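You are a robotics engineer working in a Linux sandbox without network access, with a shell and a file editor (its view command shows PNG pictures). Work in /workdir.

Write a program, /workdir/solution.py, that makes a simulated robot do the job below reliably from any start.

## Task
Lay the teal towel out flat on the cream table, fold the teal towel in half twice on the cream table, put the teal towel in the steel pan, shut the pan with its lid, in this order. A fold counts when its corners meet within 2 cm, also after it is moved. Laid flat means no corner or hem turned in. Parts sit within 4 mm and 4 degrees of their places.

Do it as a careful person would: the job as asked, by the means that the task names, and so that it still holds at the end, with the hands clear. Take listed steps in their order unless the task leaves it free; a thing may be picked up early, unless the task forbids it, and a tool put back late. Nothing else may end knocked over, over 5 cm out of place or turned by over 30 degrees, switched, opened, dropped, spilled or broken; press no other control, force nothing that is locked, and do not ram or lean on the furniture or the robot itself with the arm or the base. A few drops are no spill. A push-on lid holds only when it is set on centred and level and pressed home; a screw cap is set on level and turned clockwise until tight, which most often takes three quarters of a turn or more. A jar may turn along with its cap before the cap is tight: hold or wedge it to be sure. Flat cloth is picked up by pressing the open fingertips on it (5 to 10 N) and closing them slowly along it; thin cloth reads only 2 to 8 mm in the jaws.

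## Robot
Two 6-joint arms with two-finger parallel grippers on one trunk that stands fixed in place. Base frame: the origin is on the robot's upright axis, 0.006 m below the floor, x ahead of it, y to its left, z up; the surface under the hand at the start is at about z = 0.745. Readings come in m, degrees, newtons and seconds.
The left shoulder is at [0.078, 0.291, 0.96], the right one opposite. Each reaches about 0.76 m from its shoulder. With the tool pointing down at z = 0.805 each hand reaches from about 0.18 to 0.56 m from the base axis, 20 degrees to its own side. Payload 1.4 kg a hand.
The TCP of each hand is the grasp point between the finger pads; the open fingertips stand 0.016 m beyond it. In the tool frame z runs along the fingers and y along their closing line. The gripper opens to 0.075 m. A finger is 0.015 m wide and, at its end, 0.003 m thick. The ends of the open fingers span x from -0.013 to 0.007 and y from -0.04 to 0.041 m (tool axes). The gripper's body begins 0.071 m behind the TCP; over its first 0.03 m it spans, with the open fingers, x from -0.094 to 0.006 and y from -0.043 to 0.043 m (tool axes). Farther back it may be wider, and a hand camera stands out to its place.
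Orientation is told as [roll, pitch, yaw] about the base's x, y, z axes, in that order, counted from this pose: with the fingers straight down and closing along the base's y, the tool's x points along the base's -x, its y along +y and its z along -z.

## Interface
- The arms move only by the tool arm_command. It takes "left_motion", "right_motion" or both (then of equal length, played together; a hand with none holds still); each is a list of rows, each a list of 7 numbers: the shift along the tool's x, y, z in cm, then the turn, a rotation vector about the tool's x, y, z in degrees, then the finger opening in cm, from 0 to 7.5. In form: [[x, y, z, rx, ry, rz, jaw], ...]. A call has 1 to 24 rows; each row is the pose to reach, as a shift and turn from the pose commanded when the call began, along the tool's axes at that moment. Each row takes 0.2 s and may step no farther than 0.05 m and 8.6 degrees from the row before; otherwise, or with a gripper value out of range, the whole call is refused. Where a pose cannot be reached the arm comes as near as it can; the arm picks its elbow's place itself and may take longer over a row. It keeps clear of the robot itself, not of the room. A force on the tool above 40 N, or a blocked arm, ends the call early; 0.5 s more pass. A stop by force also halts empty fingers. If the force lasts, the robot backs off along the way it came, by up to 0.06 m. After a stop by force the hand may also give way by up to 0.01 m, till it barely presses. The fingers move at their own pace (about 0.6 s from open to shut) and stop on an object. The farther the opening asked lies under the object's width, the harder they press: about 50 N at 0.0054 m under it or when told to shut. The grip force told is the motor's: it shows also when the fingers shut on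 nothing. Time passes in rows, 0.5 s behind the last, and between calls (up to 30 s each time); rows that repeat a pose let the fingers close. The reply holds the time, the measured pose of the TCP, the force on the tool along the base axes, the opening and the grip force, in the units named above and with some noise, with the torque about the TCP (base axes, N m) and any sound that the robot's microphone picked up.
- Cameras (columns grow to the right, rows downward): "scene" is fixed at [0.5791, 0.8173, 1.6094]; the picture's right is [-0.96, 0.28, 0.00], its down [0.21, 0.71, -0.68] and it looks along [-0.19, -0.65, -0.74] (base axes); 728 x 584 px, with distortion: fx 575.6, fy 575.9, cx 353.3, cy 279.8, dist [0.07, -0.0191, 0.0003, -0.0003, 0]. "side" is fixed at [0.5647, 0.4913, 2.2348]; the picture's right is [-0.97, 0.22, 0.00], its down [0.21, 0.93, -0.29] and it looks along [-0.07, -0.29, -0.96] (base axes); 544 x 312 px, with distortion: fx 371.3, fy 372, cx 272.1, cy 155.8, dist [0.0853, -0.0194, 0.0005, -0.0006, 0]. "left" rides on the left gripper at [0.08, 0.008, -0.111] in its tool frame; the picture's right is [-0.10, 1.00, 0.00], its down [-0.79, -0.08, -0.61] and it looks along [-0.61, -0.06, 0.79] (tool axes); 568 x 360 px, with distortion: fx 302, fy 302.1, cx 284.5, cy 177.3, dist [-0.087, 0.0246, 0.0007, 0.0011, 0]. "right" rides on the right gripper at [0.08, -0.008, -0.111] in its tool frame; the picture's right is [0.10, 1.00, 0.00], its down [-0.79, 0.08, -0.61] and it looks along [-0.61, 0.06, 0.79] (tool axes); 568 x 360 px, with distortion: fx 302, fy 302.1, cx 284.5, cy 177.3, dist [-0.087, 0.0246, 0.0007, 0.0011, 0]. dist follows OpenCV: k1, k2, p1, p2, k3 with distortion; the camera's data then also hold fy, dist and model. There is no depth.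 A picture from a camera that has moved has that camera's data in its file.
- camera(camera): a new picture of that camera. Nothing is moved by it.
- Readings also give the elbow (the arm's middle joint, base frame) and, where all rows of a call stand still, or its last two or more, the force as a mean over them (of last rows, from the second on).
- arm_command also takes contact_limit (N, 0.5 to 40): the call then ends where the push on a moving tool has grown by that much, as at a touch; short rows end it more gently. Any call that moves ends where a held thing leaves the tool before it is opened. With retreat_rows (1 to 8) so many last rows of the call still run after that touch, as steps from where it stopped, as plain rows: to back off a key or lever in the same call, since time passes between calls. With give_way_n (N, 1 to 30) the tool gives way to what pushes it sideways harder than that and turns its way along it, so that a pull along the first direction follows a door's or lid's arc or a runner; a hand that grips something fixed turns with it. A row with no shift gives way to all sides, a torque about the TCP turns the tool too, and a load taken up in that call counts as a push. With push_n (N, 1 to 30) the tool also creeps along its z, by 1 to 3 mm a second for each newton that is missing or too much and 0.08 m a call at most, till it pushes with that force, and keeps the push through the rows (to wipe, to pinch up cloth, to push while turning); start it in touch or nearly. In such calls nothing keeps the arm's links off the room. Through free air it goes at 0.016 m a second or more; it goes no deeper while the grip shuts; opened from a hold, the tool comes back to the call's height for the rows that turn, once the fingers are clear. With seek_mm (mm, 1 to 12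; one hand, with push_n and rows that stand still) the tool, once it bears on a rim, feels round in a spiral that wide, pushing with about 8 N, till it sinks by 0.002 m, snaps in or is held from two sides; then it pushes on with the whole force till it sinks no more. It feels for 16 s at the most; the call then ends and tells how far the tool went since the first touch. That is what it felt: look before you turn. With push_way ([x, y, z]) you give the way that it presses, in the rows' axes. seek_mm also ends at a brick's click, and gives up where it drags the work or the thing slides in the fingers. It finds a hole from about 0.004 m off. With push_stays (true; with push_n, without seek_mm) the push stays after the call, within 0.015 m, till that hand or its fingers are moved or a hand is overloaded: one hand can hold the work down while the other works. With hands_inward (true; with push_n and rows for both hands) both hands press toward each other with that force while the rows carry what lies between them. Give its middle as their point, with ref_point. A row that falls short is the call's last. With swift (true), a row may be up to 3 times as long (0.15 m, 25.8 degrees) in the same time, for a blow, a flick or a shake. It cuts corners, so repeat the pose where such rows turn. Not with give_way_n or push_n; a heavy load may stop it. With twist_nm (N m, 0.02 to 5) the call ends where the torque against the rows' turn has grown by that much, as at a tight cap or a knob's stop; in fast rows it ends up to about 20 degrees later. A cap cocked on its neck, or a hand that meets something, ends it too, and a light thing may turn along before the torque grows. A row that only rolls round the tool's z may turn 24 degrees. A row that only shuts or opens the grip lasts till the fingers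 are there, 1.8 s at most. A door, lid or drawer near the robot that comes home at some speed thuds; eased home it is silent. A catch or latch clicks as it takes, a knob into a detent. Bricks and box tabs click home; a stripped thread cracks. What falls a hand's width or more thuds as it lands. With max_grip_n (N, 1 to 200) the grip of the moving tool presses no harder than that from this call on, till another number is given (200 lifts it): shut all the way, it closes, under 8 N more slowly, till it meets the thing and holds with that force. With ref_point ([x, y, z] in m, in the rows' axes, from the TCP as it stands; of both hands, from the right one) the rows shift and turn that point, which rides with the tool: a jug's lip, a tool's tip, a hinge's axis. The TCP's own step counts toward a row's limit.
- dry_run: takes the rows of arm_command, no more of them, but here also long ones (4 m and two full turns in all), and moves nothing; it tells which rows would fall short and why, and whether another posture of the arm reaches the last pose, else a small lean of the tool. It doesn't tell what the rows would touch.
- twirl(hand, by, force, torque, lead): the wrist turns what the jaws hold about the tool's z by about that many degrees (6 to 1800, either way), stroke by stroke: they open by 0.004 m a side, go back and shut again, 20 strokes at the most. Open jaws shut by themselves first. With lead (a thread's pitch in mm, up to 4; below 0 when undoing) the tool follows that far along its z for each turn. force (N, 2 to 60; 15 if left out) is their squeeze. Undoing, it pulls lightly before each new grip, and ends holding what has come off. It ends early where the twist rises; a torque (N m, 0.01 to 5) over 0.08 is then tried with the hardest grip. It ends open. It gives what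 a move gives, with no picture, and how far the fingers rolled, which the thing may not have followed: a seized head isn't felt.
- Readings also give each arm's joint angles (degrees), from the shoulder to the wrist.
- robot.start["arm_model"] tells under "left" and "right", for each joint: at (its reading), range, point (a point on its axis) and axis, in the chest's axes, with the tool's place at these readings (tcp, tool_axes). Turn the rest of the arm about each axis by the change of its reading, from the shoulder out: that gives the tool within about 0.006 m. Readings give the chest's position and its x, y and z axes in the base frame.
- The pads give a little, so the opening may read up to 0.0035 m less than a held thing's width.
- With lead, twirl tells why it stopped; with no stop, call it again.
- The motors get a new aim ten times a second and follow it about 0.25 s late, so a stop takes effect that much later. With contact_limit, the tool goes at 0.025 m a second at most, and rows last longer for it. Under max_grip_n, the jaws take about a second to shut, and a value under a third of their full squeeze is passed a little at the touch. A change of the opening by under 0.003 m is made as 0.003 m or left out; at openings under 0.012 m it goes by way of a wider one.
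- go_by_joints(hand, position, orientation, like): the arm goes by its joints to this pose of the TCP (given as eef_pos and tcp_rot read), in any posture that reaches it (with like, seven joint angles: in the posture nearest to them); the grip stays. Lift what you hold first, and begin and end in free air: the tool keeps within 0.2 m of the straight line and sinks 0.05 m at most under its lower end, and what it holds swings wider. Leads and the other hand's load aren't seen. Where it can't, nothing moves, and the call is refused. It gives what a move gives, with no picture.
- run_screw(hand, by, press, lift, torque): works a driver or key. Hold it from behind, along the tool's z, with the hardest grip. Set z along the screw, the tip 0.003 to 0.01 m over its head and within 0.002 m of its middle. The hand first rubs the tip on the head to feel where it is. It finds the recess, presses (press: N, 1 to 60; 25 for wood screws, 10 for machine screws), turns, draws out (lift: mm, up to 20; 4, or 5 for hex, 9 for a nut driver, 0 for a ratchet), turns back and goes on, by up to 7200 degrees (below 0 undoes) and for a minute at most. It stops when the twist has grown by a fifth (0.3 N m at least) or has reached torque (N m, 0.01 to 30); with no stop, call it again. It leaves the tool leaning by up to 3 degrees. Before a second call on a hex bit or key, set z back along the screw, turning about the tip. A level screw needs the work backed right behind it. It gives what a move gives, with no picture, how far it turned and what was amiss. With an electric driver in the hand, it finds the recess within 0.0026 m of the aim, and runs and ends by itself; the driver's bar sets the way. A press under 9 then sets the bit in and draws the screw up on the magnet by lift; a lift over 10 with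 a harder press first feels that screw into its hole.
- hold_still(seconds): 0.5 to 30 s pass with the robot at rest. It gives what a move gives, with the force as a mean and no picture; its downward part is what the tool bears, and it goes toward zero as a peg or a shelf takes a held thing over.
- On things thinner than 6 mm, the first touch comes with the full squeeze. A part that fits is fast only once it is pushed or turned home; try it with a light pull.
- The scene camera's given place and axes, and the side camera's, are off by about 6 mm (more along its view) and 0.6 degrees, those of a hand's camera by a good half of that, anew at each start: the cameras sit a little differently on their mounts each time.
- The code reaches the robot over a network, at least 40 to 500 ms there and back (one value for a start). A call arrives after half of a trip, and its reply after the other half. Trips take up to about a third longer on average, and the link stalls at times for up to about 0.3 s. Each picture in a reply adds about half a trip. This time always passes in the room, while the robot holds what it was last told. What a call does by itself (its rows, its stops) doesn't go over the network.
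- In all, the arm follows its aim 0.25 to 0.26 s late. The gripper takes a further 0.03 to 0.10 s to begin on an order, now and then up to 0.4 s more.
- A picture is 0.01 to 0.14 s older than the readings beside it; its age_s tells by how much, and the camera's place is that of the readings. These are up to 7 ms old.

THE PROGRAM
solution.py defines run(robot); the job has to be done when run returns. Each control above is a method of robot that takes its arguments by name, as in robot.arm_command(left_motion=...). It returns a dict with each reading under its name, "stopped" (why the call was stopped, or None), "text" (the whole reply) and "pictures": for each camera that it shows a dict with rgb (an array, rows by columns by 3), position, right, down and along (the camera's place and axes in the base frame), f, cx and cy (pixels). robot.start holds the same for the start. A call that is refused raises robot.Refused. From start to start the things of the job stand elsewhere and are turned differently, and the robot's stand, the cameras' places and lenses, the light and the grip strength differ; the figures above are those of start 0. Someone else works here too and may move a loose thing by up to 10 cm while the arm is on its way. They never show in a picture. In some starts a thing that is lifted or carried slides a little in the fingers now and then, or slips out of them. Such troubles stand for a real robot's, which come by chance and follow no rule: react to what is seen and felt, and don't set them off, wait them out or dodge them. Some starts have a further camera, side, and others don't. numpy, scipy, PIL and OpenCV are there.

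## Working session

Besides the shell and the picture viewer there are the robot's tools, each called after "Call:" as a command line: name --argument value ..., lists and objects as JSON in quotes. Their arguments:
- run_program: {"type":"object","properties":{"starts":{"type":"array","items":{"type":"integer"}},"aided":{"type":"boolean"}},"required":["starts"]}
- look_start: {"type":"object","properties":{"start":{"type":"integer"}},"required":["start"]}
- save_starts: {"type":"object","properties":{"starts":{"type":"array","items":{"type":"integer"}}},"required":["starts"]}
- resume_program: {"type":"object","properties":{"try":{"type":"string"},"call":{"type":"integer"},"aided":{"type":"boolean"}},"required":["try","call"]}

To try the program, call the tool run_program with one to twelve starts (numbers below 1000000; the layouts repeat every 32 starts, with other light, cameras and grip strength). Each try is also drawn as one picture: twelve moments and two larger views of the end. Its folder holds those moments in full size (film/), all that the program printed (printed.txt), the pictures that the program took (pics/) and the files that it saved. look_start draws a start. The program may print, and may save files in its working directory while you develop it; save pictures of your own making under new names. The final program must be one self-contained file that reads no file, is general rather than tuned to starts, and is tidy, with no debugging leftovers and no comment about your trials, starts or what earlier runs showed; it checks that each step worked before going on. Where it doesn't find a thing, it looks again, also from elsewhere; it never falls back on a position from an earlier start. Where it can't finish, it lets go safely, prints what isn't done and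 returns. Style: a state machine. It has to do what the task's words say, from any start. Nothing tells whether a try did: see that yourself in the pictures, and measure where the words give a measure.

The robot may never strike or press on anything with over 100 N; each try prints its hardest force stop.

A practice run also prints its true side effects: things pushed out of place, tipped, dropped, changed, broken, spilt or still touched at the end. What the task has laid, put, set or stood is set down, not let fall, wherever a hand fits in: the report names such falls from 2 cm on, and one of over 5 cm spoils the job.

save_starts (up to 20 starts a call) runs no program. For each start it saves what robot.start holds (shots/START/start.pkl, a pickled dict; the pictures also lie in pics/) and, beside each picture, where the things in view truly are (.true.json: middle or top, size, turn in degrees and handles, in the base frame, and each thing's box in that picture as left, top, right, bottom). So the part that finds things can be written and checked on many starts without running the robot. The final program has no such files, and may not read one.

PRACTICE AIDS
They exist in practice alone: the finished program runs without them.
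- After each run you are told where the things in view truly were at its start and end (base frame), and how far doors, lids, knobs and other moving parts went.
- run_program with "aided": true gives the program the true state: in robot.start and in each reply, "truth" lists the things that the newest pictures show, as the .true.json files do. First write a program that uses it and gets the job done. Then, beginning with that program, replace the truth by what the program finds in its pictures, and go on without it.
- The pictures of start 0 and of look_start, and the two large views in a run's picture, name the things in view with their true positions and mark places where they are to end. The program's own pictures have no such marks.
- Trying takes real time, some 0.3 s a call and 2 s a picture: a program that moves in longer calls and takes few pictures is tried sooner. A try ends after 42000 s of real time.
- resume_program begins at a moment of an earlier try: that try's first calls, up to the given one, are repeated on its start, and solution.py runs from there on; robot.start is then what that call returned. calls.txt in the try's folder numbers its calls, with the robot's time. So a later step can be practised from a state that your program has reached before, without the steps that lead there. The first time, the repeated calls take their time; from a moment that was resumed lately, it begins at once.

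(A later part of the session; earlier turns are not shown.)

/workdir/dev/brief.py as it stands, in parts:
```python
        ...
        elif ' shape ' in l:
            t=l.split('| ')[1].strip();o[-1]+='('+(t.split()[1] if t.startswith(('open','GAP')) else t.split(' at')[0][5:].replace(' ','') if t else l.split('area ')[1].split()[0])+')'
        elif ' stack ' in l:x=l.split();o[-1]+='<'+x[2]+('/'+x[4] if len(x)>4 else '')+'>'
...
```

Call:
run_program --starts '[9,25,52,2,6,8,12,13,14,16,21,27]' --aided true

```text
start 9: the program ran to its end; ended at 1711 s after 901 calls; force stops 1, the hardest at 55 N; side effects: towel lid is still touched; picture: runs/082_start9/film.png
truly, at the start (base frame, m): teal towel middle [0.303, -0.24, 0.755], its own corners [[0.405, -0.224, 0.735], [0.269, -0.318, 0.735], [0.343, -0.305, 0.768], [0.249, -0.098, 0.735]], 25% lying open; cream table top [0.392, -0.294, 0.732], turned -138.0 degrees; steel pan top [0.095, -0.549, 0.736], turned -156.0 degrees; steel pan middle [0.095, -0.549, 0.762], turned -156.0 degrees; clear pan lid middle [0.614, 0.031, 0.752], turned 129.0 degrees
truly, at the end (base frame, m): teal towel middle [0.083, -0.549, 0.75], its own corners [[0.057, -0.67, 0.749], [0.067, -0.677, 0.747], [0.069, -0.676, 0.74], [0.047, -0.65, 0.756]], 25% lying open; cream table top [0.392, -0.294, 0.732], turned -138.0 degrees; steel pan top [0.077, -0.555, 0.736], turned -160.0 degrees; steel pan middle [0.077, -0.555, 0.762], turned -160.0 degrees; clear pan lid middle [0.282, -0.191, 0.815], turned 163.0 degrees

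start 25: the program ran to its end; ended at 1703 s after 823 calls; force stops 0; side effects: none; picture: runs/082_start25/film.png
truly, at the start (base frame, m): teal towel middle [0.34, 0.313, 0.766], its own corners [[0.427, 0.368, 0.747], [0.335, 0.225, 0.746], [0.412, 0.258, 0.761], [0.233, 0.418, 0.746]], 25% lying open; cream table top [0.473, 0.337, 0.743], turned -76.0 degrees; steel pan top [0.468, -0.051, 0.747], turned -113.0 degrees; steel pan middle [0.468, -0.051, 0.773], turned -113.0 degrees; clear pan lid middle [0.347, 0.722, 0.763], turned -178.0 degrees
truly, at the end (base frame, m): teal towel middle [0.35, 0.324, 0.76], its own corners [[0.192, 0.184, 0.754], [0.44, 0.514, 0.766], [0.341, 0.435, 0.746], [0.479, 0.217, 0.747]], 42% lying open; cream table top [0.473, 0.337, 0.743], turned -76.0 degrees; steel pan top [0.468, -0.051, 0.747], turned -113.0 degrees; steel pan middle [0.468, -0.051, 0.773], turned -113.0 degrees; clear pan lid middle [0.186, 0.769, 0.763], turned 103.0 degrees

start 52: the program ran to its end; ended at 975 s after 546 calls; force stops 0; side effects: none; picture: runs/082_start52/film.png
truly, at the start (base frame, m): teal towel middle [0.309, -0.219, 0.769], its own corners [[0.416, -0.206, 0.753], [0.279, -0.295, 0.75], [0.337, -0.26, 0.806], [0.258, -0.082, 0.75]], 26% lying open; cream table top [0.395, -0.279, 0.747], turned -121.0 degrees; steel pan top [0.246, -0.555, 0.751], turned 136.0 degrees; steel pan middle [0.246, -0.555, 0.777], turned 136.0 degrees; clear pan lid middle [0.519, 0.065, 0.767], turned 121.0 degrees
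truly, at the end (base frame, m): teal towel middle [0.261, -0.545, 0.767], its own corners [[0.383, -0.522, 0.761], [0.382, -0.535, 0.76], [0.382, -0.542, 0.754], [0.374, -0.532, 0.776]], 24% lying open; cream table top [0.395, -0.279, 0.747], turned -121.0 degrees; steel pan top [0.258, -0.542, 0.751], turned 137.0 degrees; steel pan middle [0.258, -0.542, 0.777], turned 137.0 degrees; clear pan lid middle [0.26, -0.541, 0.819], turned -43.0 degrees

start 2: the program ran to its end; ended at 1748 s after 1031 calls; force stops 1, the hardest at 46 N; side effects: face towel is still touched; picture: runs/082_start2/film.png
truly, at the start (base frame, m): teal towel middle [0.397, 0.07, 0.757], its own corners [[0.495, 0.107, 0.74], [0.384, -0.011, 0.738], [0.442, 0.024, 0.786], [0.316, 0.199, 0.739]], 26% lying open; cream table top [0.478, 0.038, 0.736], turned -87.0 degrees; steel pan top [0.319, -0.289, 0.74], turned -176.0 degrees; steel pan middle [0.319, -0.289, 0.766], turned -176.0 degrees; clear pan lid middle [0.394, 0.478, 0.756], turned 11.0 degrees
truly, at the end (base frame, m): teal towel middle [0.478, 0.151, 0.742], its own corners [[0.592, 0.362, 0.763], [0.594, -0.036, 0.739], [0.369, -0.048, 0.739], [0.328, 0.363, 0.739]], 84% lying open; cream table top [0.478, 0.038, 0.736], turned -87.0 degrees; steel pan top [0.319, -0.289, 0.74], turned -176.0 degrees; steel pan middle [0.319, -0.289, 0.766], turned -176.0 degrees; clear pan lid middle [0.277, 0.543, 0.756], turned 94.0 degrees

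start 6: the program ran to its end; ended at 1707 s after 1035 calls; force stops 0; side effects: none; picture: runs/082_start6/film.png
truly, at the start (base frame, m): teal towel middle [0.446, 0.102, 0.765], its own corners [[0.538, 0.165, 0.749], [0.473, 0.026, 0.755], [0.47, 0.082, 0.807], [0.335, 0.195, 0.746]], 26% lying open; cream table top [0.537, 0.115, 0.743], turned -87.0 degrees; steel pan top [0.464, -0.326, 0.747], turned 12.0 degrees; steel pan middle [0.464, -0.326, 0.773], turned 12.0 degrees; clear pan lid middle [0.502, 0.563, 0.763], turned -61.0 degrees
truly, at the end (base frame, m): teal towel middle [0.426, 0.137, 0.746], its own corners [[0.564, -0.09, 0.746], [0.568, 0.346, 0.761], [0.283, 0.366, 0.75], [0.267, -0.077, 0.747]], 100% lying open; cream table top [0.537, 0.115, 0.743], turned -87.0 degrees; steel pan top [0.464, -0.326, 0.747], turned 12.0 degrees; steel pan middle [0.464, -0.326, 0.773], turned 12.0 degrees; clear pan lid middle [0.367, 0.603, 0.763], turned -83.0 degrees

start 8: the program ran to its end; ended at 1746 s after 1028 calls; force stops 0; side effects: face towel is still touched; picture: runs/082_start8/film.png
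truly, at the start (base frame, m): teal towel middle [0.359, 0.004, 0.754], its own corners [[0.449, 0.057, 0.735], [0.354, -0.08, 0.734], [0.424, -0.041, 0.757], [0.253, 0.111, 0.734]], 25% lying open; cream table top [0.524, 0.01, 0.731], turned -84.0 degrees; steel pan top [0.532, -0.296, 0.735], turned 1.0 degrees; steel pan middle [0.532, -0.296, 0.761], turned 1.0 degrees; clear pan lid middle [0.536, 0.352, 0.751], turned 111.0 degrees
truly, at the end (base frame, m): teal towel middle [0.506, 0.151, 0.736], its own corners [[0.511, -0.104, 0.741], [0.31, 0.283, 0.734], [0.523, 0.373, 0.781], [0.699, 0.018, 0.735]], 90% lying open; cream table top [0.524, 0.01, 0.731], turned -84.0 degrees; steel pan top [0.532, -0.296, 0.735], turned 1.0 degrees; steel pan middle [0.532, -0.296, 0.761], turned 1.0 degrees; clear pan lid middle [0.401, 0.514, 0.751], turned 96.0 degrees

start 12: the program ran to its end; ended at 1739 s after 1069 calls; force stops 0; side effects: none; picture: runs/082_start12/film.png
truly, at the start (base frame, m): teal towel middle [0.359, 0.009, 0.757], its own corners [[0.448, 0.074, 0.743], [0.373, -0.072, 0.739], [0.388, -0.008, 0.803], [0.244, 0.102, 0.739]], 28% lying open; cream table top [0.509, 0.016, 0.736], turned -89.0 degrees; steel pan top [0.5, -0.321, 0.74], turned -63.0 degrees; steel pan middle [0.5, -0.321, 0.766], turned -63.0 degrees; clear pan lid middle [0.411, 0.368, 0.756], turned 151.0 degrees
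truly, at the end (base frame, m): teal towel middle [0.401, 0.192, 0.749], its own corners [[0.461, 0.081, 0.753], [0.471, 0.087, 0.744], [0.467, 0.085, 0.739], [0.468, 0.097, 0.763]], 27% lying open; cream table top [0.509, 0.016, 0.736], turned -89.0 degrees; steel pan top [0.5, -0.321, 0.74], turned -63.0 degrees; steel pan middle [0.5, -0.321, 0.766], turned -63.0 degrees; clear pan lid middle [0.415, 0.512, 0.756], turned 91.0 degrees

start 13: the program ran to its end; ended at 1754 s after 1049 calls; force stops 2, the hardest at 52 N; side effects: face towel is still touched; picture: runs/082_start13/film.png
truly, at the start (base frame, m): teal towel middle [0.403, -0.096, 0.769], its own corners [[0.509, -0.074, 0.752], [0.396, -0.17, 0.757], [0.444, -0.146, 0.795], [0.339, 0.039, 0.749]], 26% lying open; cream table top [0.46, -0.186, 0.746], turned -103.0 degrees; steel pan top [0.393, -0.519, 0.75], turned 102.0 degrees; steel pan middle [0.393, -0.519, 0.776], turned 102.0 degrees; clear pan lid middle [0.473, 0.18, 0.766], turned -21.0 degrees
truly, at the end (base frame, m): teal towel middle [0.399, -0.062, 0.762], its own corners [[0.379, 0.164, 0.785], [0.375, -0.159, 0.749], [0.472, -0.255, 0.749], [0.397, 0.055, 0.749]], 38% lying open; cream table top [0.46, -0.186, 0.746], turned -103.0 degrees; steel pan top [0.393, -0.519, 0.75], turned 102.0 degrees; steel pan middle [0.393, -0.519, 0.776], turned 102.0 degrees; clear pan lid middle [0.401, 0.365, 0.766], turned 69.0 degrees

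start 14: the program ran to its end; ended at 1705 s after 1053 calls; force stops 0; side effects: towel pan is still touched; face towel is still touched; picture: runs/082_start14/film.png
truly, at the start (base frame, m): teal towel middle [0.532, 0.026, 0.765], its own corners [[0.613, 0.097, 0.749], [0.549, -0.054, 0.746], [0.578, 0.008, 0.802], [0.413, 0.112, 0.746]], 26% lying open; cream table top [0.637, 0.024, 0.743], turned -87.0 degrees; steel pan top [0.669, -0.333, 0.747], turned 59.0 degrees; steel pan middle [0.669, -0.333, 0.773], turned 59.0 degrees; clear pan lid middle [0.563, 0.357, 0.763], turned -147.0 degrees
truly, at the end (base frame, m): teal towel middle [0.57, 0.075, 0.755], its own corners [[0.633, 0.345, 0.753], [0.43, -0.019, 0.758], [0.583, -0.188, 0.817], [0.426, 0.171, 0.776]], 54% lying open; cream table top [0.637, 0.024, 0.743], turned -87.0 degrees; steel pan top [0.669, -0.333, 0.747], turned 59.0 degrees; steel pan middle [0.669, -0.333, 0.773], turned 59.0 degrees; clear pan lid middle [0.43, 0.51, 0.763], turned -87.0 degrees

start 16: the program ran to its end; ended at 1730 s after 1080 calls; force stops 0; side effects: none; picture: runs/082_start16/film.png
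truly, at the start (base frame, m): teal towel middle [0.424, -0.037, 0.768], its own corners [[0.522, -0.009, 0.749], [0.395, -0.115, 0.747], [0.477, -0.102, 0.764], [0.356, 0.097, 0.748]], 25% lying open; cream table top [0.504, -0.022, 0.745], turned -89.0 degrees; steel pan top [0.384, -0.343, 0.749], turned 87.0 degrees; steel pan middle [0.384, -0.343, 0.775], turned 87.0 degrees; clear pan lid middle [0.496, 0.428, 0.765], turned -89.0 degrees
truly, at the end (base frame, m): teal towel middle [0.39, 0.06, 0.751], its own corners [[0.456, 0.284, 0.753], [0.45, -0.164, 0.754], [0.454, -0.161, 0.749], [0.456, 0.283, 0.748]], 51% lying open; cream table top [0.504, -0.022, 0.745], turned -89.0 degrees; steel pan top [0.384, -0.343, 0.749], turned 87.0 degrees; steel pan middle [0.384, -0.343, 0.775], turned 87.0 degrees; clear pan lid middle [0.445, 0.498, 0.765], turned -89.0 degrees

start 21: the program ran to its end; ended at 1738 s after 983 calls; force stops 0; side effects: face towel is still touched; picture: runs/082_start21/film.png
truly, at the start (base frame, m): teal towel middle [0.498, 0.032, 0.767], its own corners [[0.586, 0.095, 0.75], [0.508, -0.049, 0.748], [0.543, 0.01, 0.804], [0.388, 0.129, 0.748]], 26% lying open; cream table top [0.602, 0.02, 0.745], turned -93.0 degrees; steel pan top [0.546, -0.378, 0.749], turned 118.0 degrees; steel pan middle [0.546, -0.378, 0.775], turned 118.0 degrees; clear pan lid middle [0.534, 0.382, 0.765], turned 104.0 degrees
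truly, at the end (base frame, m): teal towel middle [0.473, 0.07, 0.751], its own corners [[0.599, -0.15, 0.772], [0.629, 0.259, 0.77], [0.367, 0.297, 0.752], [0.334, -0.145, 0.757]], 86% lying open; cream table top [0.602, 0.02, 0.745], turned -93.0 degrees; steel pan top [0.546, -0.378, 0.749], turned 118.0 degrees; steel pan middle [0.546, -0.378, 0.775], turned 118.0 degrees; clear pan lid middle [0.441, 0.524, 0.765], turned 92.0 degrees

start 27: the program ran to its end; ended at 1705 s after 1043 calls; force stops 0; side effects: none; picture: runs/082_start27/film.png
truly, at the start (base frame, m): teal towel middle [0.54, 0.102, 0.754], its own corners [[0.628, 0.17, 0.739], [0.554, 0.024, 0.736], [0.562, 0.088, 0.799], [0.425, 0.194, 0.736]], 29% lying open; cream table top [0.622, 0.024, 0.733], turned -99.0 degrees; steel pan top [0.422, -0.379, 0.737], turned 180.0 degrees; steel pan middle [0.422, -0.379, 0.763], turned 180.0 degrees; clear pan lid middle [0.605, 0.461, 0.753], turned 82.0 degrees
truly, at the end (base frame, m): teal towel middle [0.46, 0.064, 0.738], its own corners [[0.342, 0.302, 0.746], [0.298, -0.134, 0.737], [0.592, -0.168, 0.736], [0.562, 0.252, 0.736]], 89% lying open; cream table top [0.622, 0.024, 0.733], turned -99.0 degrees; steel pan top [0.423, -0.379, 0.737], turned 180.0 degrees; steel pan middle [0.423, -0.379, 0.763], turned 180.0 degrees; clear pan lid middle [0.517, 0.522, 0.753], turned 82.0 degrees
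```

```bash
cd /workdir; python3 dev/brief.py 080 | cut -c1-1100
```

```text
(no output)
```

```bash
cd /workdir; sed -i "s/o\[-1\]+='('+(t.split()\[1\] if t.startswith(('open','GAP')) else t.split(' at')\[0\]\[5:\].replace(' ','')/o[-1]+='('+(t.split()[1] if t.startswith(('open','GAP')) else ','.join(re.findall(r'\\\\[(-?\\\\d+)',t)[:2])/" dev/brief.py; python3 dev/brief.py 082 | sed 's/G\( t\)* S[.0-9]*\( h t S[.0-9]*\)* flap /G../g' | cut -c1-1000
```

```text
2: cal cs cs I(0.26) G..L@155.37 I(0.97) sm I(1.0) F1@181 I(-6,9) F2@218<2,9>o14.1 !240:take_end I(-6,5) F2@252<2,9>o5.8 !273:take_end I(-6,5) F2@285<2,8>o6.1 !306:take_end cs I(-5,3) G..L@518 !519:guide cs I(0.35) G..L@699.33 I(0.89) sm I(0.95) G..L@854.33 I(0.89) sm I(0.96) hem L@914.38 I(0.97) sm I(1.0) hem L@966.35 I(0.95) sm I(0.97) hem
6: cal cs cs I(0.26) G t t S.45 h t S.41 h t S.45 h t S !268:guide cs I(0.31) G..L@397.38 I(0.99) F1@413 I(-14,6) F2@449<6,6>o4.2d9<10,4> I(13) cf<15n7l3c20/13> stow@495o12.5(23) cp(23)<21n15l-c4/23> I(23) G..L@641.37 I(1.0) F1@657 I(-3,5) F2@694<0,1>o4.2d10<1,5> I(18) cf<22n7l6c12/18> I(18) G..L@1026.36
8: cal cs cs I(0.25) G..L@149.35 I(1.0) F1@163 I(4,3) F2@198<11,4>o4.3d14<1,4> I(15) cf<17n2l9c11/15> stow@244o10.8 !259:take_end I(36) cf<7n2l-c21/36> stow@274o0.5 !289:take_end I(37) cf<16n9l-c20/37> stow@304o0.0 !319:take_end cs I(40) G..L@430.35 I(0.98) F1@444 I(-1,0) F2@479<3,1>o4.1d14<2,1> I(15) cf<15n4l2c14/15> stow@525o11.3(38) cp(38)<21n7l-c5/38> I(38) G..L@674.39 I(0.86) hem L@717.39 !725:guide cs I(0.29) G..L@933.38 I(0.93) sm I(0.98) hem
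9: cal cs cs I(0.25) G t t S.43 h !141:guide cs I(0.33) G..L@277.36 I(0.96) sm I(1.0) F1@302 I(-3,-2) F2@338<1,0>o4.2d10<1,3> I(13) cf<16n2l0c6/13> stow@387o13.9(21) cp(21)<16n8l-c4/21> fetch_lid fetch_lid shut_pan@438 !475:grasp free_lid !500:guide free_lid !525:grasp free_lid fetch_lid !549:look_from_above free_lid fetch_lid shut_pan@558 !568:look_from_above free_lid fetch_lid shut_pan@603 !621:grasp free_lid fetch_lid shut_pan@631 !649:grasp free_lid fetch_lid shut_pan@659 !674:grasp free_lid fetch_lid shut_pan@692 !710:grasp free_lid !721:travel free_lid !731:travel free_lid !741:travel free_lid fetch_lid shut_pan@750 !768:grasp free_lid fetch_lid shut_pan@778 !793:grasp free_lid !809:reaching_pose free_lid !826:reaching_pose free_lid !843:reaching_pose free_lid !860:reaching_pose free_lid !877:reaching_pose free_lid !894:reaching_pose
12: cal cs cs I(0.28) G..L@176.34 I(1.0) F1@192 I(-1,-1) F2@229<3,1>o4.4d29 !253:fold_again I(1,-2) F2@265<2,4>o4.4d11<1,1> I(19) cf<17n0l2c3/19> stow@310 !313:stow I(19) cf<17n3l3c6/19> stow@331 !334:stow I(19) cf<20n2l4c4/19> I(19) G..L@531.33 I(0.96) hem L@572.38 I(0.97) sm I(0.99) hem L@628.37 I(0.99) sm I(1.0) F1@658 I(-10,-1) F2@696<10,9>o4.1d14<4,3> I(0.31) G t t S.42 h t t S.41 h t t S.50 flap L@969.37 I(0.99) sm I(1.0) F1@999 I(4,0) F2@1035<11,1>o3.7d15<5,7>
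13: cal cs cs I(0.26) G..L@177.35 I(0.95) hem L@221.39 I(1.0) F1@238 I(11,-2) F2@276<3,14>o4.3d16<4,3> I(16) cf<16n4l4c15/16> stow@326o13.7(26) cp(26)<32n13l-c11/26> I(26) G..L@512 !513:guide cs I(0.3) G..!608:guide cs I(0.31) G..L@780.34 I(0.92) sm I(0.92) hem L@834.38 I(0.92) sm I(0.93) hem L@908.37 I(0.88) sm I(0.93) hem L@961.35 I(0.94) sm I(0.95) G t
14: cal cs cs I(0.26) G..L@151.37 I(1.0) F1@169 I(-12,4) F2@205<30,5> !211:pair_middle cs I(-12,4) G..L@439.38 I(0.89) sm I(0.93) hem L@491.38 I(0.9) sm I(0.94) hem L@545.41 I(0.93) sm I(0.96) hem L@601.37 I(1.0) F1@619 I(6,-3) F2@655<1,1>o5.6 !676:take_end I(6,-2) F2@688<2,1>o5.7 !709:take_end I(5,-4) F2@721<2,2>o5.6 !742:take_end cs I(5,-6) G..L@826.37 I(1.0) F1@844 I(6,-6) F2@880<4,0>o13.9 !901:take_end I(6,-7) F2@913<5,0>o5.7 !933:take_end I(6,-7) F2@945<5,3>o5.9 !966:take_end cs I(5,-5) G t S.53 flap
16: cal cs cs I(0.25) G..L@151.37 I(0.99) F1@167 I(7,1) F2@204<1,2>o16.5 !225:take_end I(7,1) F2@237<30,3> !244:pair_middle cs I(7,1) G..L@354.37 I(0.99) F1@370 I(-16,-2) F2@406<11,0>o16.1 !427:take_end I(-16,-3) F2@439<32,0> !446:pair_middle cs I(-16,-3) G..L@556.38 I(1.0) F1@572 I(-17,3) F2@608<31,4> !615:pair_middle cs I(-17,3) G..L@724.38 I(1.0) F1@740 I(-18,-4) F2@776<2,0>o5.8 !797:take_end I(-18,-1) F2@809<9,2>o6.0 !830:take_end I(-18,-1) F2@842<11,2>o5.4d25 !867:fold_again cs I(-18,0) G..L@978.39 I(0.88) sm I(0.93) hem L@1032.38 I(1.0) F1@1048
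21: cal cs cs I(0.26) G t t S.45 h t t S.51 flap L@216.38 I(1.0) F1@232 I(-4,-14) F2@268<12,3>o6.6 !289:take_end I(-4,-13) F2@301<12,5>o6.4 !322:take_end I(-4,-12) F2@334<11,0>o6.4 !355:take_end cs I(-3,-12) G..L@440.38 I(1.0) F1@456 I(5,-9) F2@494<7,2>o4.8d15<1,8> I(18) cf<22n6l9c5/18> I(18) G..L@656.35 I(0.92) sm I(0.98) hem L@722.37 I(1.0) F1@737 I(11,9) F2@775<2,13>o4.2d10<3,13> I(21) cf<20n7l10c14/21> I(21) G..L@927.38 I(1.0) hem
25: cal cs cs I(0.25) G t !79:grip_pose cs I(0.4) G t !121:grip_pose cs I(0.33) G t !165:grip_pose cs I(0.38) G t t t !263:grip_pose cs I(0.29) G t !308:grip_pose cs I(0.39) G t t t !419:grip_pose cs I(0.34) G t t t !541:grip_pose cs I(0.31) G t S.45 h t t !644:grip_pose cs I(0.32) G t !690:grip_pose cs I(0.34) G..!814:grip_pose
27: cal cs !43:grasp cs cs I(0.29) G..L@171.36 I(0.98) sm I(1.0) F1@196 I(7,-5) F2@233<4,3>o4.6d29 !256:fold_again I(8,1) F2@268<29,3> !274:pair_middle cs I(8,1) G..L@422.39 I(1.0) F1@439 I(4,6) G..L@595.40 I(0.91) sm I(0.95) hem L@664.38 I(0.91) sm I(0.94) hem L@716.38 I(0.96) sm I(1.0) F1@742 I(-13,4) F2@779<1,4>o3.9d13<10,6> I(15) cf<16n6l5c8/15> stow@824o12.9(21) cp(21)<36n20l-c5/21> I(21) G..L@1027.38 I(0.89)
52: cal cs cs I(0.26) G t t !95:guide cs I(0.31) G..L@251.39 I(0.97) sm I(0.99) hem L@304.39 I(1.0) F1@321 I(-3,1) F2@359<2,2>o4.3d12<2,0> I(12) cf<14n5l3c2/12> stow@406o13.9(20) cp(20)<16n11l-c3/20> fetch_lid fetch_lid shut_pan@457 check_lid [2, 1, 42] 0.0 tilt 0 GAP 20
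```

```bash
cd /workdir; for d in runs/079_* runs/082_*; do grep -h -B6 " laid " $d/log.txt | grep " stack .*true\| stow \| laid " | sed "s/^ */${d:5:3}_${d:14} /" | cut -c1-150; done | awk '{ if ($3=="stack") printf "\n%s %s | %s",$1,$2,substr($0,index($0,"true")); else if ($3=="stow") printf " | %s %s %s %s",$4,$5,$6,$7; else printf " | %s",substr($0,index($0,"laid")+5)}' | sed 's/, /,/g'; cat dev/t64.py
```

```text
 | 12.0 5.0 20 25 | o40.0 GAP 20 [[-1,1,5],[7,6,9],[-2,-12,15],[-4,4,29]] | 6.0 0.0 20 -48 | o39.6 GAP 25 [[2,-3,8],[-12,-6,15],[5,-3,22],[5,12,27]] | 6.0 0.0 20 -48 | o40.3 GAP 17 [[-9,5,8],[4,-1,8],[2,-9,19],[3,6,22]] | 0.0 0.0 20 -140 | o39.9 GAP 19 [[-4,0,6],[3,3,11],[-3,-10,10],[4,7,23]] | 6.0 0.0 20 -63 | o39.5 GAP 17 [[-4,2,5],[-9,-1,10],[7,-4,13],[7,4,21]] | 12.0 0.0 20 -107 | o39.7 GAP 26 [[-15,6,6],[-2,-5,7],[6,-8,17],[10,7,20]] | 12.0 30.0 30 1 | o40.0 GAP 29 [[3,20,8],[7,-4,8],[-2,-9,12],[-8,-6,27]] | 12.0 15.0 30 -32 | o39.9 GAP 11 [[1,5,10],[1,-2,14],[-3,-5,18],[2,2,39]] | 12.0 0.0 20 -95 | o39.5 GAP 17 [[4,6,6],[0,0,10],[0,-10,13],[-4,4,27]] | 12.0 0.0 10 27 | o39.6 GAP 31 [[-14,0,5],[-7,-4,10],[5,-8,16],[16,11,6]] | 0.0 0.0 20 -84 | o40.3 GAP 34 [[-11,-8,7],[-8,-11,12],[9,2,19],[11,17,22]]
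082_13 326 | true 16 [[1,-3],[-1,3],[3,3],[-8,-8]] | 0.0 0.0 10 -78 | o39.8 GAP 26 [[2,-13,6],[-11,2,9],[1,0,21],[9,12,32]]
082_27 824 | true 15 [[6,-1],[-6,1],[-2,6],[-5,-9]] | 12.0 0.0 20 1 | o39.6 GAP 21 [[2,-6,8],[-2,-6,14],[1,-2,22],[-2,14,28]]
082_52 406 | true 12 [[2,0],[-2,0],[-2,5],[-4,-7]] | 0.0 0.0 20 -44 | o39.6 GAP 20 [[-7,5,6],[-4,0,12],[6,-10,13],[4,4,28]]
082_6 495 | true 13 [[6,-2],[-6,2],[-1,6],[-3,-5]] | 12.0 0.0 10 11 | o40.7 GAP 23 [[3,-2,8],[-6,-8,11],[1,-4,17],[2,14,29]]
082_8 525 | true 15 [[1,0],[-1,0],[-4,7],[-4,-8]] | 12.0 30.0 30 1 | o39.6 GAP 38 [[4,21,8],[2,0,8],[-5,-16,11],[0,-4,27]] | 0.0 0.0 20 -156 | o39.5 GAP 21 [[-2,12,9],[3,-8,15],[-2,-4,20],[1,0,36]]exec(open('/workdir/dev/load.py').read())
# stow: the four corners through the steps
for k in sys.argv[1:]:
 for run in runs(k):
    R=None
    for n in logs(run,'up o'):
        job,R=job_at(run,n,R);b=job.body;z=job.scene.table_z;n0=max(x for x in logs(run,'STOW') if x<n);n1=min([x for x in logs(run,'laid') if n<x<n+20],default=0)
        if not n1: continue
        T=lambda i:next((np.array(x['own_corners']) for x in R.c[i][2].get('truth') or [] if 'towel' in x['name']),None)
        o=np.argsort(T(n0)[:,2]);out=[]
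        for i in range(n-1,n1):
            r=R.c[i][2]
            if r.get('right_opening',1)>.02 or T(i) is None: continue
            b.readings=r;d=T(i)[o]-b.tip('right');out.append(f"o{r['right_opening']*1000:.1f} "+','.join('%d'%v for v in 1000*length(d)))
            if i==n-1: out[-1]+=' x '+','.join('%d'%v for v in -1000*d@b.pose('right').axes[:,0])
        print(run[9:],n,' | '.join(out))
```

```bash
cd /workdir; python3 dev/t64.py 082 079; ls dev/exp_* | tr '\n' ' '; cat dev/exp_b4.py; cat dev/snap.sh
```

```text
13 342 o13.7 21,21,46,43 x 20,18,14,10 | o12.3 16,20,48,43 | o12.0 17,22,47,42 | o11.8 18,23,47,42
27 838 o12.9 32,21,50,40 x 27,19,32,24 | o12.4 26,15,47,38 | o12.0 26,16,49,39 | o11.5 29,18,49,39 | o11.5 30,18,50,38
52 422 o13.9 25,26,30,47 x 24,24,22,19 | o13.0 23,25,29,48 | o12.0 24,25,28,45 | o11.5 25,26,29,46 | o11.5 26,27,29,47
6 509 o12.5 26,24,33,54 x 17,12,19,20 | o12.2 22,18,27,48 | o11.8 21,17,28,49 | o11.4 17,14,25,47
8 540 o11.3 22,22,25,51 x 20,20,22,28 | o10.1 18,18,23,52 | o9.8 19,19,25,53 | o9.6 21,19,24,53 | o9.6 22,19,24,52
9 403 o13.9 21,21,28,46 x 21,21,24,18 | o12.1 23,26,34,49 | o10.8 27,29,33,44 | o10.6 23,24,30,44 | o10.6 23,23,28,44
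1 573 o13.6 18,27,41,53 x 14,25,26,19 | o12.9 9,19,37,50 | o11.7 7,18,38,50 | o11.0 12,24,42,53
10 294 o12.2 6,6,22,44 x 4,-1,13,14 | o10.9 3,9,23,44 | o10.9 1,11,24,46 | o10.6 3,8,21,43 | o10.6 4,8,21,43
10 543 o8.6 9,15,38,42 x 4,12,11,5 | o8.3 6,13,39,45 | o8.3 4,15,41,47 | o8.3 6,13,40,44 | o8.3 8,13,40,44
11 1214 o12.9 17,25,31,48 x 16,24,25,22 | o12.6 11,19,27,46 | o12.4 14,22,31,51 | o11.9 13,20,28,49 | o11.9 12,20,29,49
15 292 o9.5 27,14,25,52 x 24,12,22,19 | o9.0 20,8,20,51 | o8.9 20,9,21,53 | o8.5 22,8,21,51
19 272 o10.5 12,19,23,49 x 9,17,21,26 | o9.9 7,14,19,48 | o9.6 8,16,21,51 | o9.6 8,14,20,48 | o9.6 7,14,20,49
20 467 o11.2 15,23,25,47 x 11,22,18,12 | o9.3 8,19,23,47 | o9.3 8,20,24,48 | o9.0 11,21,22,47 | o9.0 12,21,23,47
22 272 o12.2 6,12,47,48 x 5,11,16,19 | o11.9 2,7,49,48 | o11.9 4,9,50,50 | o10.9 3,9,47,47 | o10.9 2,8,48,48
3 267 o13.5 29,25,31,44 x 26,23,27,22 | o12.3 24,20,26,43 | o12.0 24,20,26,44 | o11.6 28,20,26,43 | o11.6 27,19,25,44
4 785 o9.6 19,12,21,55 x 13,11,16,38 | o8.9 17,13,22,56 | o8.9 19,15,24,56 | o8.5 25,19,28,59 | o8.5 26,18,28,58
5 256 o12.2 14,15,55,48 x -5,0,18,17 | o11.8 8,13,56,50 | o11.5 6,13,57,53 | o11.5 3,6,51,48
dev/exp_a.py dev/exp_b.py dev/exp_b2.py dev/exp_b3.py dev/exp_b4.py dev/exp_c.py dev/exp_cal.py dev/exp_d.py dev/exp_e.py dev/exp_f.py dev/exp_g.py dev/exp_h.py dev/exp_l.py dev/exp_lib.py dev/exp_lib2.py dev/exp_p.py dev/exp_s.py dev/exp_t.py dev/exp_u.py dev/exp_v.py dev/exp_w.py Job.MOST_VISITS=100
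import json as _json
_rng=np.random.default_rng()
pick=lambda *v:v[_rng.integers(len(v))]
def _rel(w):
    c=true_corners()-UP*JOB.scene.table_z;c=c[JOB.order];d=c[:,:2]-c[1:3,:2].mean(0)
    return [mm(np.c_[-JOB.end*d@leftward(w),-d@w,c[:,2]]),mm(length(d[:,None]-d).max())]
_ha=Hands.holds_all
Hands.holds_all=lambda s,g:_ha(s,g) or g.layers==4 and s.body.opening(g.hand)>.003
def cycle(self,X,real):
    b,H,z=self.body,self.hands,self.scene.table_z;S=self.shape;e=self.end;u=e*S.along;corner=S.corners[1,e];R=dict(X,real=real,n0=ROBOT.n,before=_rel(u),e=e);GRIPS[4].update(X)
    g=next((t for t in self.stowing_grips(e) if H.can_take(t,corner-S.across*t.from_corner,u)),None)
    if g is None: raise StepFailed('no grip')
    if real: pan=self.scene.find('pan');g2,a,steps=self.plan_stowing(pan);centre=pan.p[:2]
    else:
        centre=self.site.p[:2]+[-.045,-.08 if e>0 else 0];a=self.site.yaw+e*np.pi/2;g2=g;d=heading(a-e*20*DEG)
        steps=[(centre+s*d,h,a-e*X['psi']*DEG,t) for s,h,t in ((-0.05,0.32,0),(-0.135,0.235,X['hang']),(-0.08,0.175,X['hang']),(0.025,0.09,X['E']/2),(0.085,X['h'],X['E']))]
    H.take_end(g,corner,u);ops=[b.opening('right')]
    R['grip']=mm(-(true_corners()[self.order]-b.tip('right'))@b.pose('right').axes)
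    s=b.tip('right')[:2];ang=steps[0][2]+wrap(bearing(u)-steps[0][2])
    H.carry_end(g,[(s,.025,ang,g.tilt),(s-.02*u,.12,ang,22),(s-.02*u,.3,ang,12),steps[0]],.5);b.look('right');w=heading(a);R['hang_']=_rel(w);ops+=[b.opening('right')]
    R['held']=mm(-(true_corners()[self.order]-b.tip('right'))@b.pose('right').axes)
    H.carry_end(g2,steps,.5);R['down']=_rel(w);ops+=[b.opening('right')]
    H.release('right',heading(steps[-1][2]),((0,0),(.012,0),(.024,.012),(.03,.06)),.04)
    if real:
        picture=self.scene.view('right',pan.p,.4)
        for wall in SOLIDS['pan']: picture.hide_hull(pan.to_base(box_corners(wall+[[-.003],[.003]])))
        picture.towel&=~picture.hidden
    else: picture=self.scene.view('right',centre,.36)
    self.shape=S=Shape(self.outline([picture],2*CLOTH,True),a-e*np.pi/2)
    if _rel(w)[1]<50: self.scene.view('right',S.corners[1,e],.28)
    print('CYCLE',_json.dumps(dict(R,n=ROBOT.n,after=_rel(e*S.along),ops=np.round(np.array(ops)*1000,1).tolist(),take=round(g.lean/DEG),put=round(g2.lean/DEG),end=steps[-1][3],size=mm(S.size),w=mm(S.widths),l=mm(S.lengths),rag=mm(S.raggedness),area=S.outline.area,dyaw=round(wrap(S.yaw-a+e*np.pi/2)/DEG),off=mm([-e*(S.centre-centre)@leftward(w),(S.centre-centre)@w]),corner=S.corners[1,e].tolist(),yaw=S.yaw)))
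    return _rel(w)[1]
def _stow(self):
    self.order=np.argsort(self.z4)
    self.body.travel({'left':rest_posture('left',30*DEG)})
    N=pick(3,4,6)
    for k in range(N):
        X=dict(fc=pick(.018,.026),t0=pick(12,18),t1=pick(28,40),depth=pick(.028,.038),psi=17,hang=pick(0,-25),E=pick(15,30),h=.03)
        gap=cycle(self,X,k==N-1)
        if gap>32 or min(self.shape.widths)<.1: break
    self.stowed=False;self.folds=0;self.hems=[]
    return State.INSPECT
Job.stow=_stow
_fa=Job.fold_again
def _fa2(self):
    t=pick((14,42),(28,42),(14,28));GRIPS[2].update(t0=t[0],t1=t[1]);dbg('tilts',t);return _fa(self)
Job.fold_again=_fa2
#!/bin/bash
# snap.sh RUN CALL : embed the job's state at that call
python3 - "$@" <<'P' > /workdir/dev/snap.py
import sys,pickle
f=open('/workdir/runs/%s/snaps.pkl'%sys.argv[1].replace('_','_start'),'rb');got=None
while True:
    try:n,b=pickle.load(f)
    except EOFError:break
    if n==int(sys.argv[2]):got=b
assert got
print('SNAP=',repr(got))
P
```

```bash
cd /workdir; ls -tr dev/exp_*.py | tr '\n' ' '; ls *.md dev/*.md dev/*.txt 2>/dev/null; for f in g h p s t u v w b b2 b3; do echo "== $f"; grep -n -i "tilt\|pick(\|VARI\|lean" dev/exp_$f.py | cut -c1-210 | head -7; done; sed -n 100,198p src/10_geometry.py
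```

```text
dev/exp_cal.py dev/exp_a.py dev/exp_lib.py dev/exp_c.py dev/exp_d.py dev/exp_lib2.py dev/exp_e.py dev/exp_b.py dev/exp_b2.py dev/exp_p.py dev/exp_t.py dev/exp_u.py dev/exp_v.py dev/exp_b3.py dev/exp_w.py dev/exp_f.py dev/exp_g.py dev/exp_h.py dev/exp_b4.py dev/exp_s.py dev/exp_l.py NOTES.md
== g
== h
8:        Y=dict(X,**x);ang=bearing(u);g=EndGrip('right',0,Y['fc']);EndGrip.TILT=T=Y['tilt'];EndGrip.DEPTH=Y['depth']
== p
13:def FP(g,edge,inside,h,tilt,jaw): return finger_pose(at_height(edge-out*inside,z+h),g.axes(ang,tilt),out,jaw),jaw
14:def touch(g,edge,inside,tilt,jaw,force):
15:    p,_=FP(g,edge,inside,0,tilt,jaw);push={'push_n':force,'push_way':(-p.axes[2]).tolist(),'max_grip_n':40}
== s
== t
2:    begin(self);g,corner,edge=find_edge(self,X['fc'],self.shape.corners[1,-1]);I,J=X['inset'],X['jaw'];T=X.get('tilt',0)
== u
4:        fc=X['fc'];g,corner,edge=find_edge(self,fc,corner);T=X.get('tilt',28);D=X.get('depth',.032);left=leftward(out)
11:        g=EndGrip('right',X.get('lean',0)*DEG,fc);h=X['h'];E=X.get('end',20);lat=X.get('lat',.02)
== v
6:    for lean,E,q in itertools.product(range(-20,41,5),(20,10,30,0,40),(1,-1)):
7:        g=EndGrip('right',lean*DEG,0);sq=bearing(pan.p-SHOULDER['right'])-np.pi/2-34*DEG;a=sq+wrap(pan.yaw+q*np.pi/2-sq)
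8:        cost=abs(lean)+.7*abs(E-20)+abs(a-sq);steps=lay_steps(pan.p[:2],a,dict(X,end=E));xy,h,aa,t=steps[-1]
16:    ang=bearing(out)+X['phi']*DEG;u=heading(ang);T=X.get('tilt',28);D=X.get('depth',.032)
35:    begin(self);pan=self.scene.find('pan');g2,steps,a=plan_lay(self,pan,X);print('lean',g2.lean/DEG,steps[-1])
== w
== b
17:        take,grip,(spot,height,angle,tilt)=self.plan_stowing(out,pan)
22:        grip=EndGrip('right',take.lean+X['lean']*DEG,X['fc']);angle=self.home_angle;height,tilt=.013,15
26:    hands.carry_end(take,[(start,.025,first,grip.TILT),(start-.01*out,.12,first,22),(start,.27,first,12),over],.5)
28:    steps=[over,(middle-.125*way,.2,angle,0),(middle-.065*way,.15,angle,0),(spot-.055*way+left*lat,.08,angle,tilt/2)]
29:    if lat: steps+=[(spot-.012*way+left*lat,height+.02,angle,tilt)]
30:    hands.carry_end(grip,steps+[(spot,height,angle,tilt)],.5);down=_rel(way)
38:    print('CYCLE',json.dumps(dict(X,n=ROBOT.n,real=real,op=round(op*1000,1),take=round(take.lean/DEG),put=round(grip.lean/DEG),angle=angle,corner=corner.tolist(),**{k:[mm(v[0]),mm(v[1])] for k,v in dict(befo
== b2
13:    def __init__(s,hand,lean,side,tilt,depth): s.hand,s.lean,s.side,s.TILT,s.DEPTH=hand,lean,side,tilt,depth
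14:    def axes(s,a,tilt): return tool_axes(a-s.side*np.pi/2,s.lean,-s.side*tilt*DEG)
21:    gs=[SideGrip(hand,l*DEG,s,X['tilt'],X['depth']) for l in (0,5,-5,10,15,20) for s in (SIDE[hand],-SIDE[hand])]
49:            for lean,tilt,height,w,q in itertools.product(range(-20,36,5),(20,15,25,10,30,0),(.016,.026,.036),(.08,.068,.056),(1,-1)):
50:                g=SideGrip(hand,lean*DEG,take.side,X['tilt'],0);sq=bearing(pan.p-SHOULDER[hand])+take.side*np.pi/2;a=sq+wrap(pan.yaw+q*np.pi/2-sq)
51:                cost=abs(lean)+.7*abs(tilt-20)+1000*height-200*w+abs(a-sq)
52:                if (best is None or cost<best[0]) and hands.fits(hand,tip_pose(at_height(pan.p[:2]+w*heading(a),z+height),g.axes(a,tilt)),.04): best=(cost,g,pan.p[:2]+w*heading(a),height,a,tilt)
== b3
18:    for lean,E,q in itertools.product(range(-20,41,5),(20,10,30,0,40),(1,-1)):
19:        g=EndGrip('right',lean*DEG,0);sq=bearing(pan.p-SHOULDER['right'])-np.pi/2-X['psi']*DEG;a=sq+wrap(pan.yaw+q*np.pi/2-sq)
20:        cost=abs(lean)+.7*abs(E-20)+abs(a-sq);steps=lay_steps(pan.p[:2],a,X,E);xy,h,aa,t=steps[-1]
30:    FP=lambda g,edge,s:(finger_pose(at_height(edge-u*(-.012+s*(X['depth']+.012)),z),g.axes(ang,X['tilt']+s*(28-X['tilt'])),u,.075*(1-s)),.075*(1-s))
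33:    if not real: g2=EndGrip('right',g.lean+X['lean']*DEG,0)
54:    print('CYCLE',_json.dumps(dict(R,n=ROBOT.n,after=_rel(-S.along),ops=np.round(np.array(ops)*1000,1).tolist(),take=round(g.lean/DEG),put=round(g2.lean/DEG),end=steps[-1][3],size=mm(S.size),w=mm(S.widths),l
60:    N=pick(3,5,7)
    return refined(rectangle(centre, angle, half)[[0, 1, 2, 3, 0]], 10)


def outside(place, half, points):
    """How far points lie outside a rectangle, seen from above; below zero if inside."""
    beyond = np.abs(place.from_base(at_height(points, place.p[2]))[..., :2]) - half
    return length(np.maximum(beyond, 0)) + np.minimum(beyond.max(axis=-1), 0)


# ---------------------------------------------------------------- the robot's build

SHOULDER = {hand: np.array([0.06, 0.30 * SIDE[hand], 0.96]) for hand in HANDS}
SHOULDER_LINK, UPPER_ARM, WRIST_LINK = 0.02, 0.264, 0.074
FOREARM, FOREARM_BEND = np.hypot(0.245, 0.06), np.arctan2(0.06, 0.245)
WRIST_TO_TCP = np.array([0.044, 0.0, 0.1664])
FINGERTIP = 0.016
TIP = np.array([-0.003, 0.0, FINGERTIP])
JAW_OPEN = 0.075
TOOL_DOWN = np.diag([-1.0, 1.0, -1.0])
# A posture: swing of the arm, shoulder, elbow, wrist pitch, wrist sway, roll.
POSTURE_LOW = np.array([-140, -60, 33, -88, -80, -118]) * DEG
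POSTURE_HIGH = np.array([140, 110, 168, 88, 80, 118]) * DEG
# Balls (x, y, z, radius) that fill the hand, in the tool's axes.
HAND_BALLS = np.array([
    [-0.006, 0, -0.005, 0.016], [-0.018, 0, -0.035, 0.028], [-0.025, 0, -0.075, 0.036],
    [-0.063, 0, -0.080, 0.036], [-0.044, 0.045, -0.078, 0.028], [-0.044, -0.045, -0.078, 0.028],
    [-0.044, 0, -0.120, 0.036], [-0.044, 0, -0.166, 0.042], [0.005, 0, -0.125, 0.016],
    [0.040, 0, -0.120, 0.016], [0.082, 0, -0.115, 0.026]])
FINGER = np.array([[0.009, -0.003, 0.018], [0.009, 0.006, 0.018], [-0.015, -0.003, 0.018], [-0.075, -0.003, -0.06],
                   [-0.004, -0.003, -0.072], [-0.004, 0.029, -0.072], [-0.004, 0.033, -0.055], [-0.075, 0.033, -0.06]])
PALM = np.array([[-0.094, -0.065, -0.101], [0.002, 0.065, -0.059]])
DECK = np.array([[-0.08, -0.452, 0.80], [0.162, 0.452, 0.88]])
MAST = np.array([[-0.03, -0.03, 0.88], [0.03, 0.03, 1.45]])


def forward(hand, posture):
    """Pose of the TCP and the places of the arm's joints."""
    swing, shoulder, elbow, wrist, sway, roll = posture
    out = np.array([np.cos(swing), np.sin(swing), 0.0])
    side = np.array([-out[1], out[0], 0.0])

    def dipped(angle):
        return np.cos(angle) * out - np.sin(angle) * UP

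    fore = shoulder + elbow - np.pi / 2
    link, x = dipped(fore + wrist), dipped(fore + wrist + np.pi / 2)
    joints = np.cumsum([SHOULDER[hand] + SHOULDER_LINK * out, UPPER_ARM * dipped(shoulder - np.pi / 2),
                        FOREARM * dipped(fore - FOREARM_BEND), WRIST_LINK * link, -0.07 * x], axis=0)
    z = np.cos(sway) * link + np.sin(sway) * side
    y = np.cos(sway) * side - np.sin(sway) * link
    axes = np.array([np.cos(roll) * x + np.sin(roll) * y, np.cos(roll) * y - np.sin(roll) * x, z]).T
    return Pose(joints[3] + axes @ WRIST_TO_TCP, axes), joints


def posture_for(hand, pose):
    """The elbow-up posture for a pose; beyond reach, the stretched one."""
    x, z = pose.axes[:, 0], pose.axes[:, 2]
    wrist = pose.p - pose.axes @ WRIST_TO_TCP - SHOULDER[hand]
    swing = np.arctan2(wrist[1], wrist[0])
    out = np.array([np.cos(swing), np.sin(swing), 0.0])
    side = np.array([-out[1], out[0], 0.0])
    pitch, sway = np.arctan2(-z[2], z @ out), np.arcsin(np.clip(z @ side, -1, 1))
    ahead = wrist @ out - SHOULDER_LINK - WRIST_LINK * np.cos(pitch)
    above = wrist[2] + WRIST_LINK * np.sin(pitch)
    span = np.hypot(ahead, above)
    rise = np.arctan2(above, ahead) + np.arccos(
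        min(1.0, (UPPER_ARM ** 2 + span ** 2 - FOREARM ** 2) / (2 * UPPER_ARM * span)))
    fore = FOREARM_BEND - np.arctan2(above - UPPER_ARM * np.sin(rise), ahead - UPPER_ARM * np.cos(rise))
    link = np.cos(pitch) * out - np.sin(pitch) * UP
    roll = np.arctan2(x @ (np.cos(sway) * side - np.sin(sway) * link),
                      x @ (-np.sin(pitch) * out - np.cos(pitch) * UP))
    return np.array([swing, np.pi / 2 - rise, fore + rise, pitch - fore, sway, roll])


def slack(posture):
    """Angle left to the nearest end of a joint."""
    return min(np.min(posture - POSTURE_LOW), np.min(POSTURE_HIGH - posture))


def arm_balls(hand, posture):
    """Balls (x, y, z, radius) that fill the arm; those of the hand come first."""
    pose, joints = forward(hand, posture)
    share = np.linspace(0, 1, 6)[:, None]
    centres = np.vstack([pose.to_base(HAND_BALLS[:, :3]), joints[0] + share * (joints[1] - joints[0]),
                         joints[1] + 0.055 * UP * (1 - share) + share * (joints[2] - joints[1]), joints[4]])
    return np.column_stack([centres, np.r_[HAND_BALLS[:, 3], np.full(13, 0.046)]])


def ball_gap(first, second):
    return np.min(length(first[:, None, :3] - second[None, :, :3]) - first[:, None, 3] - second[None, :, 3])


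def box_gap(centres, radii, box):
    return np.min(length(centres - np.clip(centres, *box)) - radii)


def box_corners(box, count=2):
    """The corners of a box, or a finer grid in it."""
    return np.array(list(itertools.product(*np.linspace(*box, count).T)))
```

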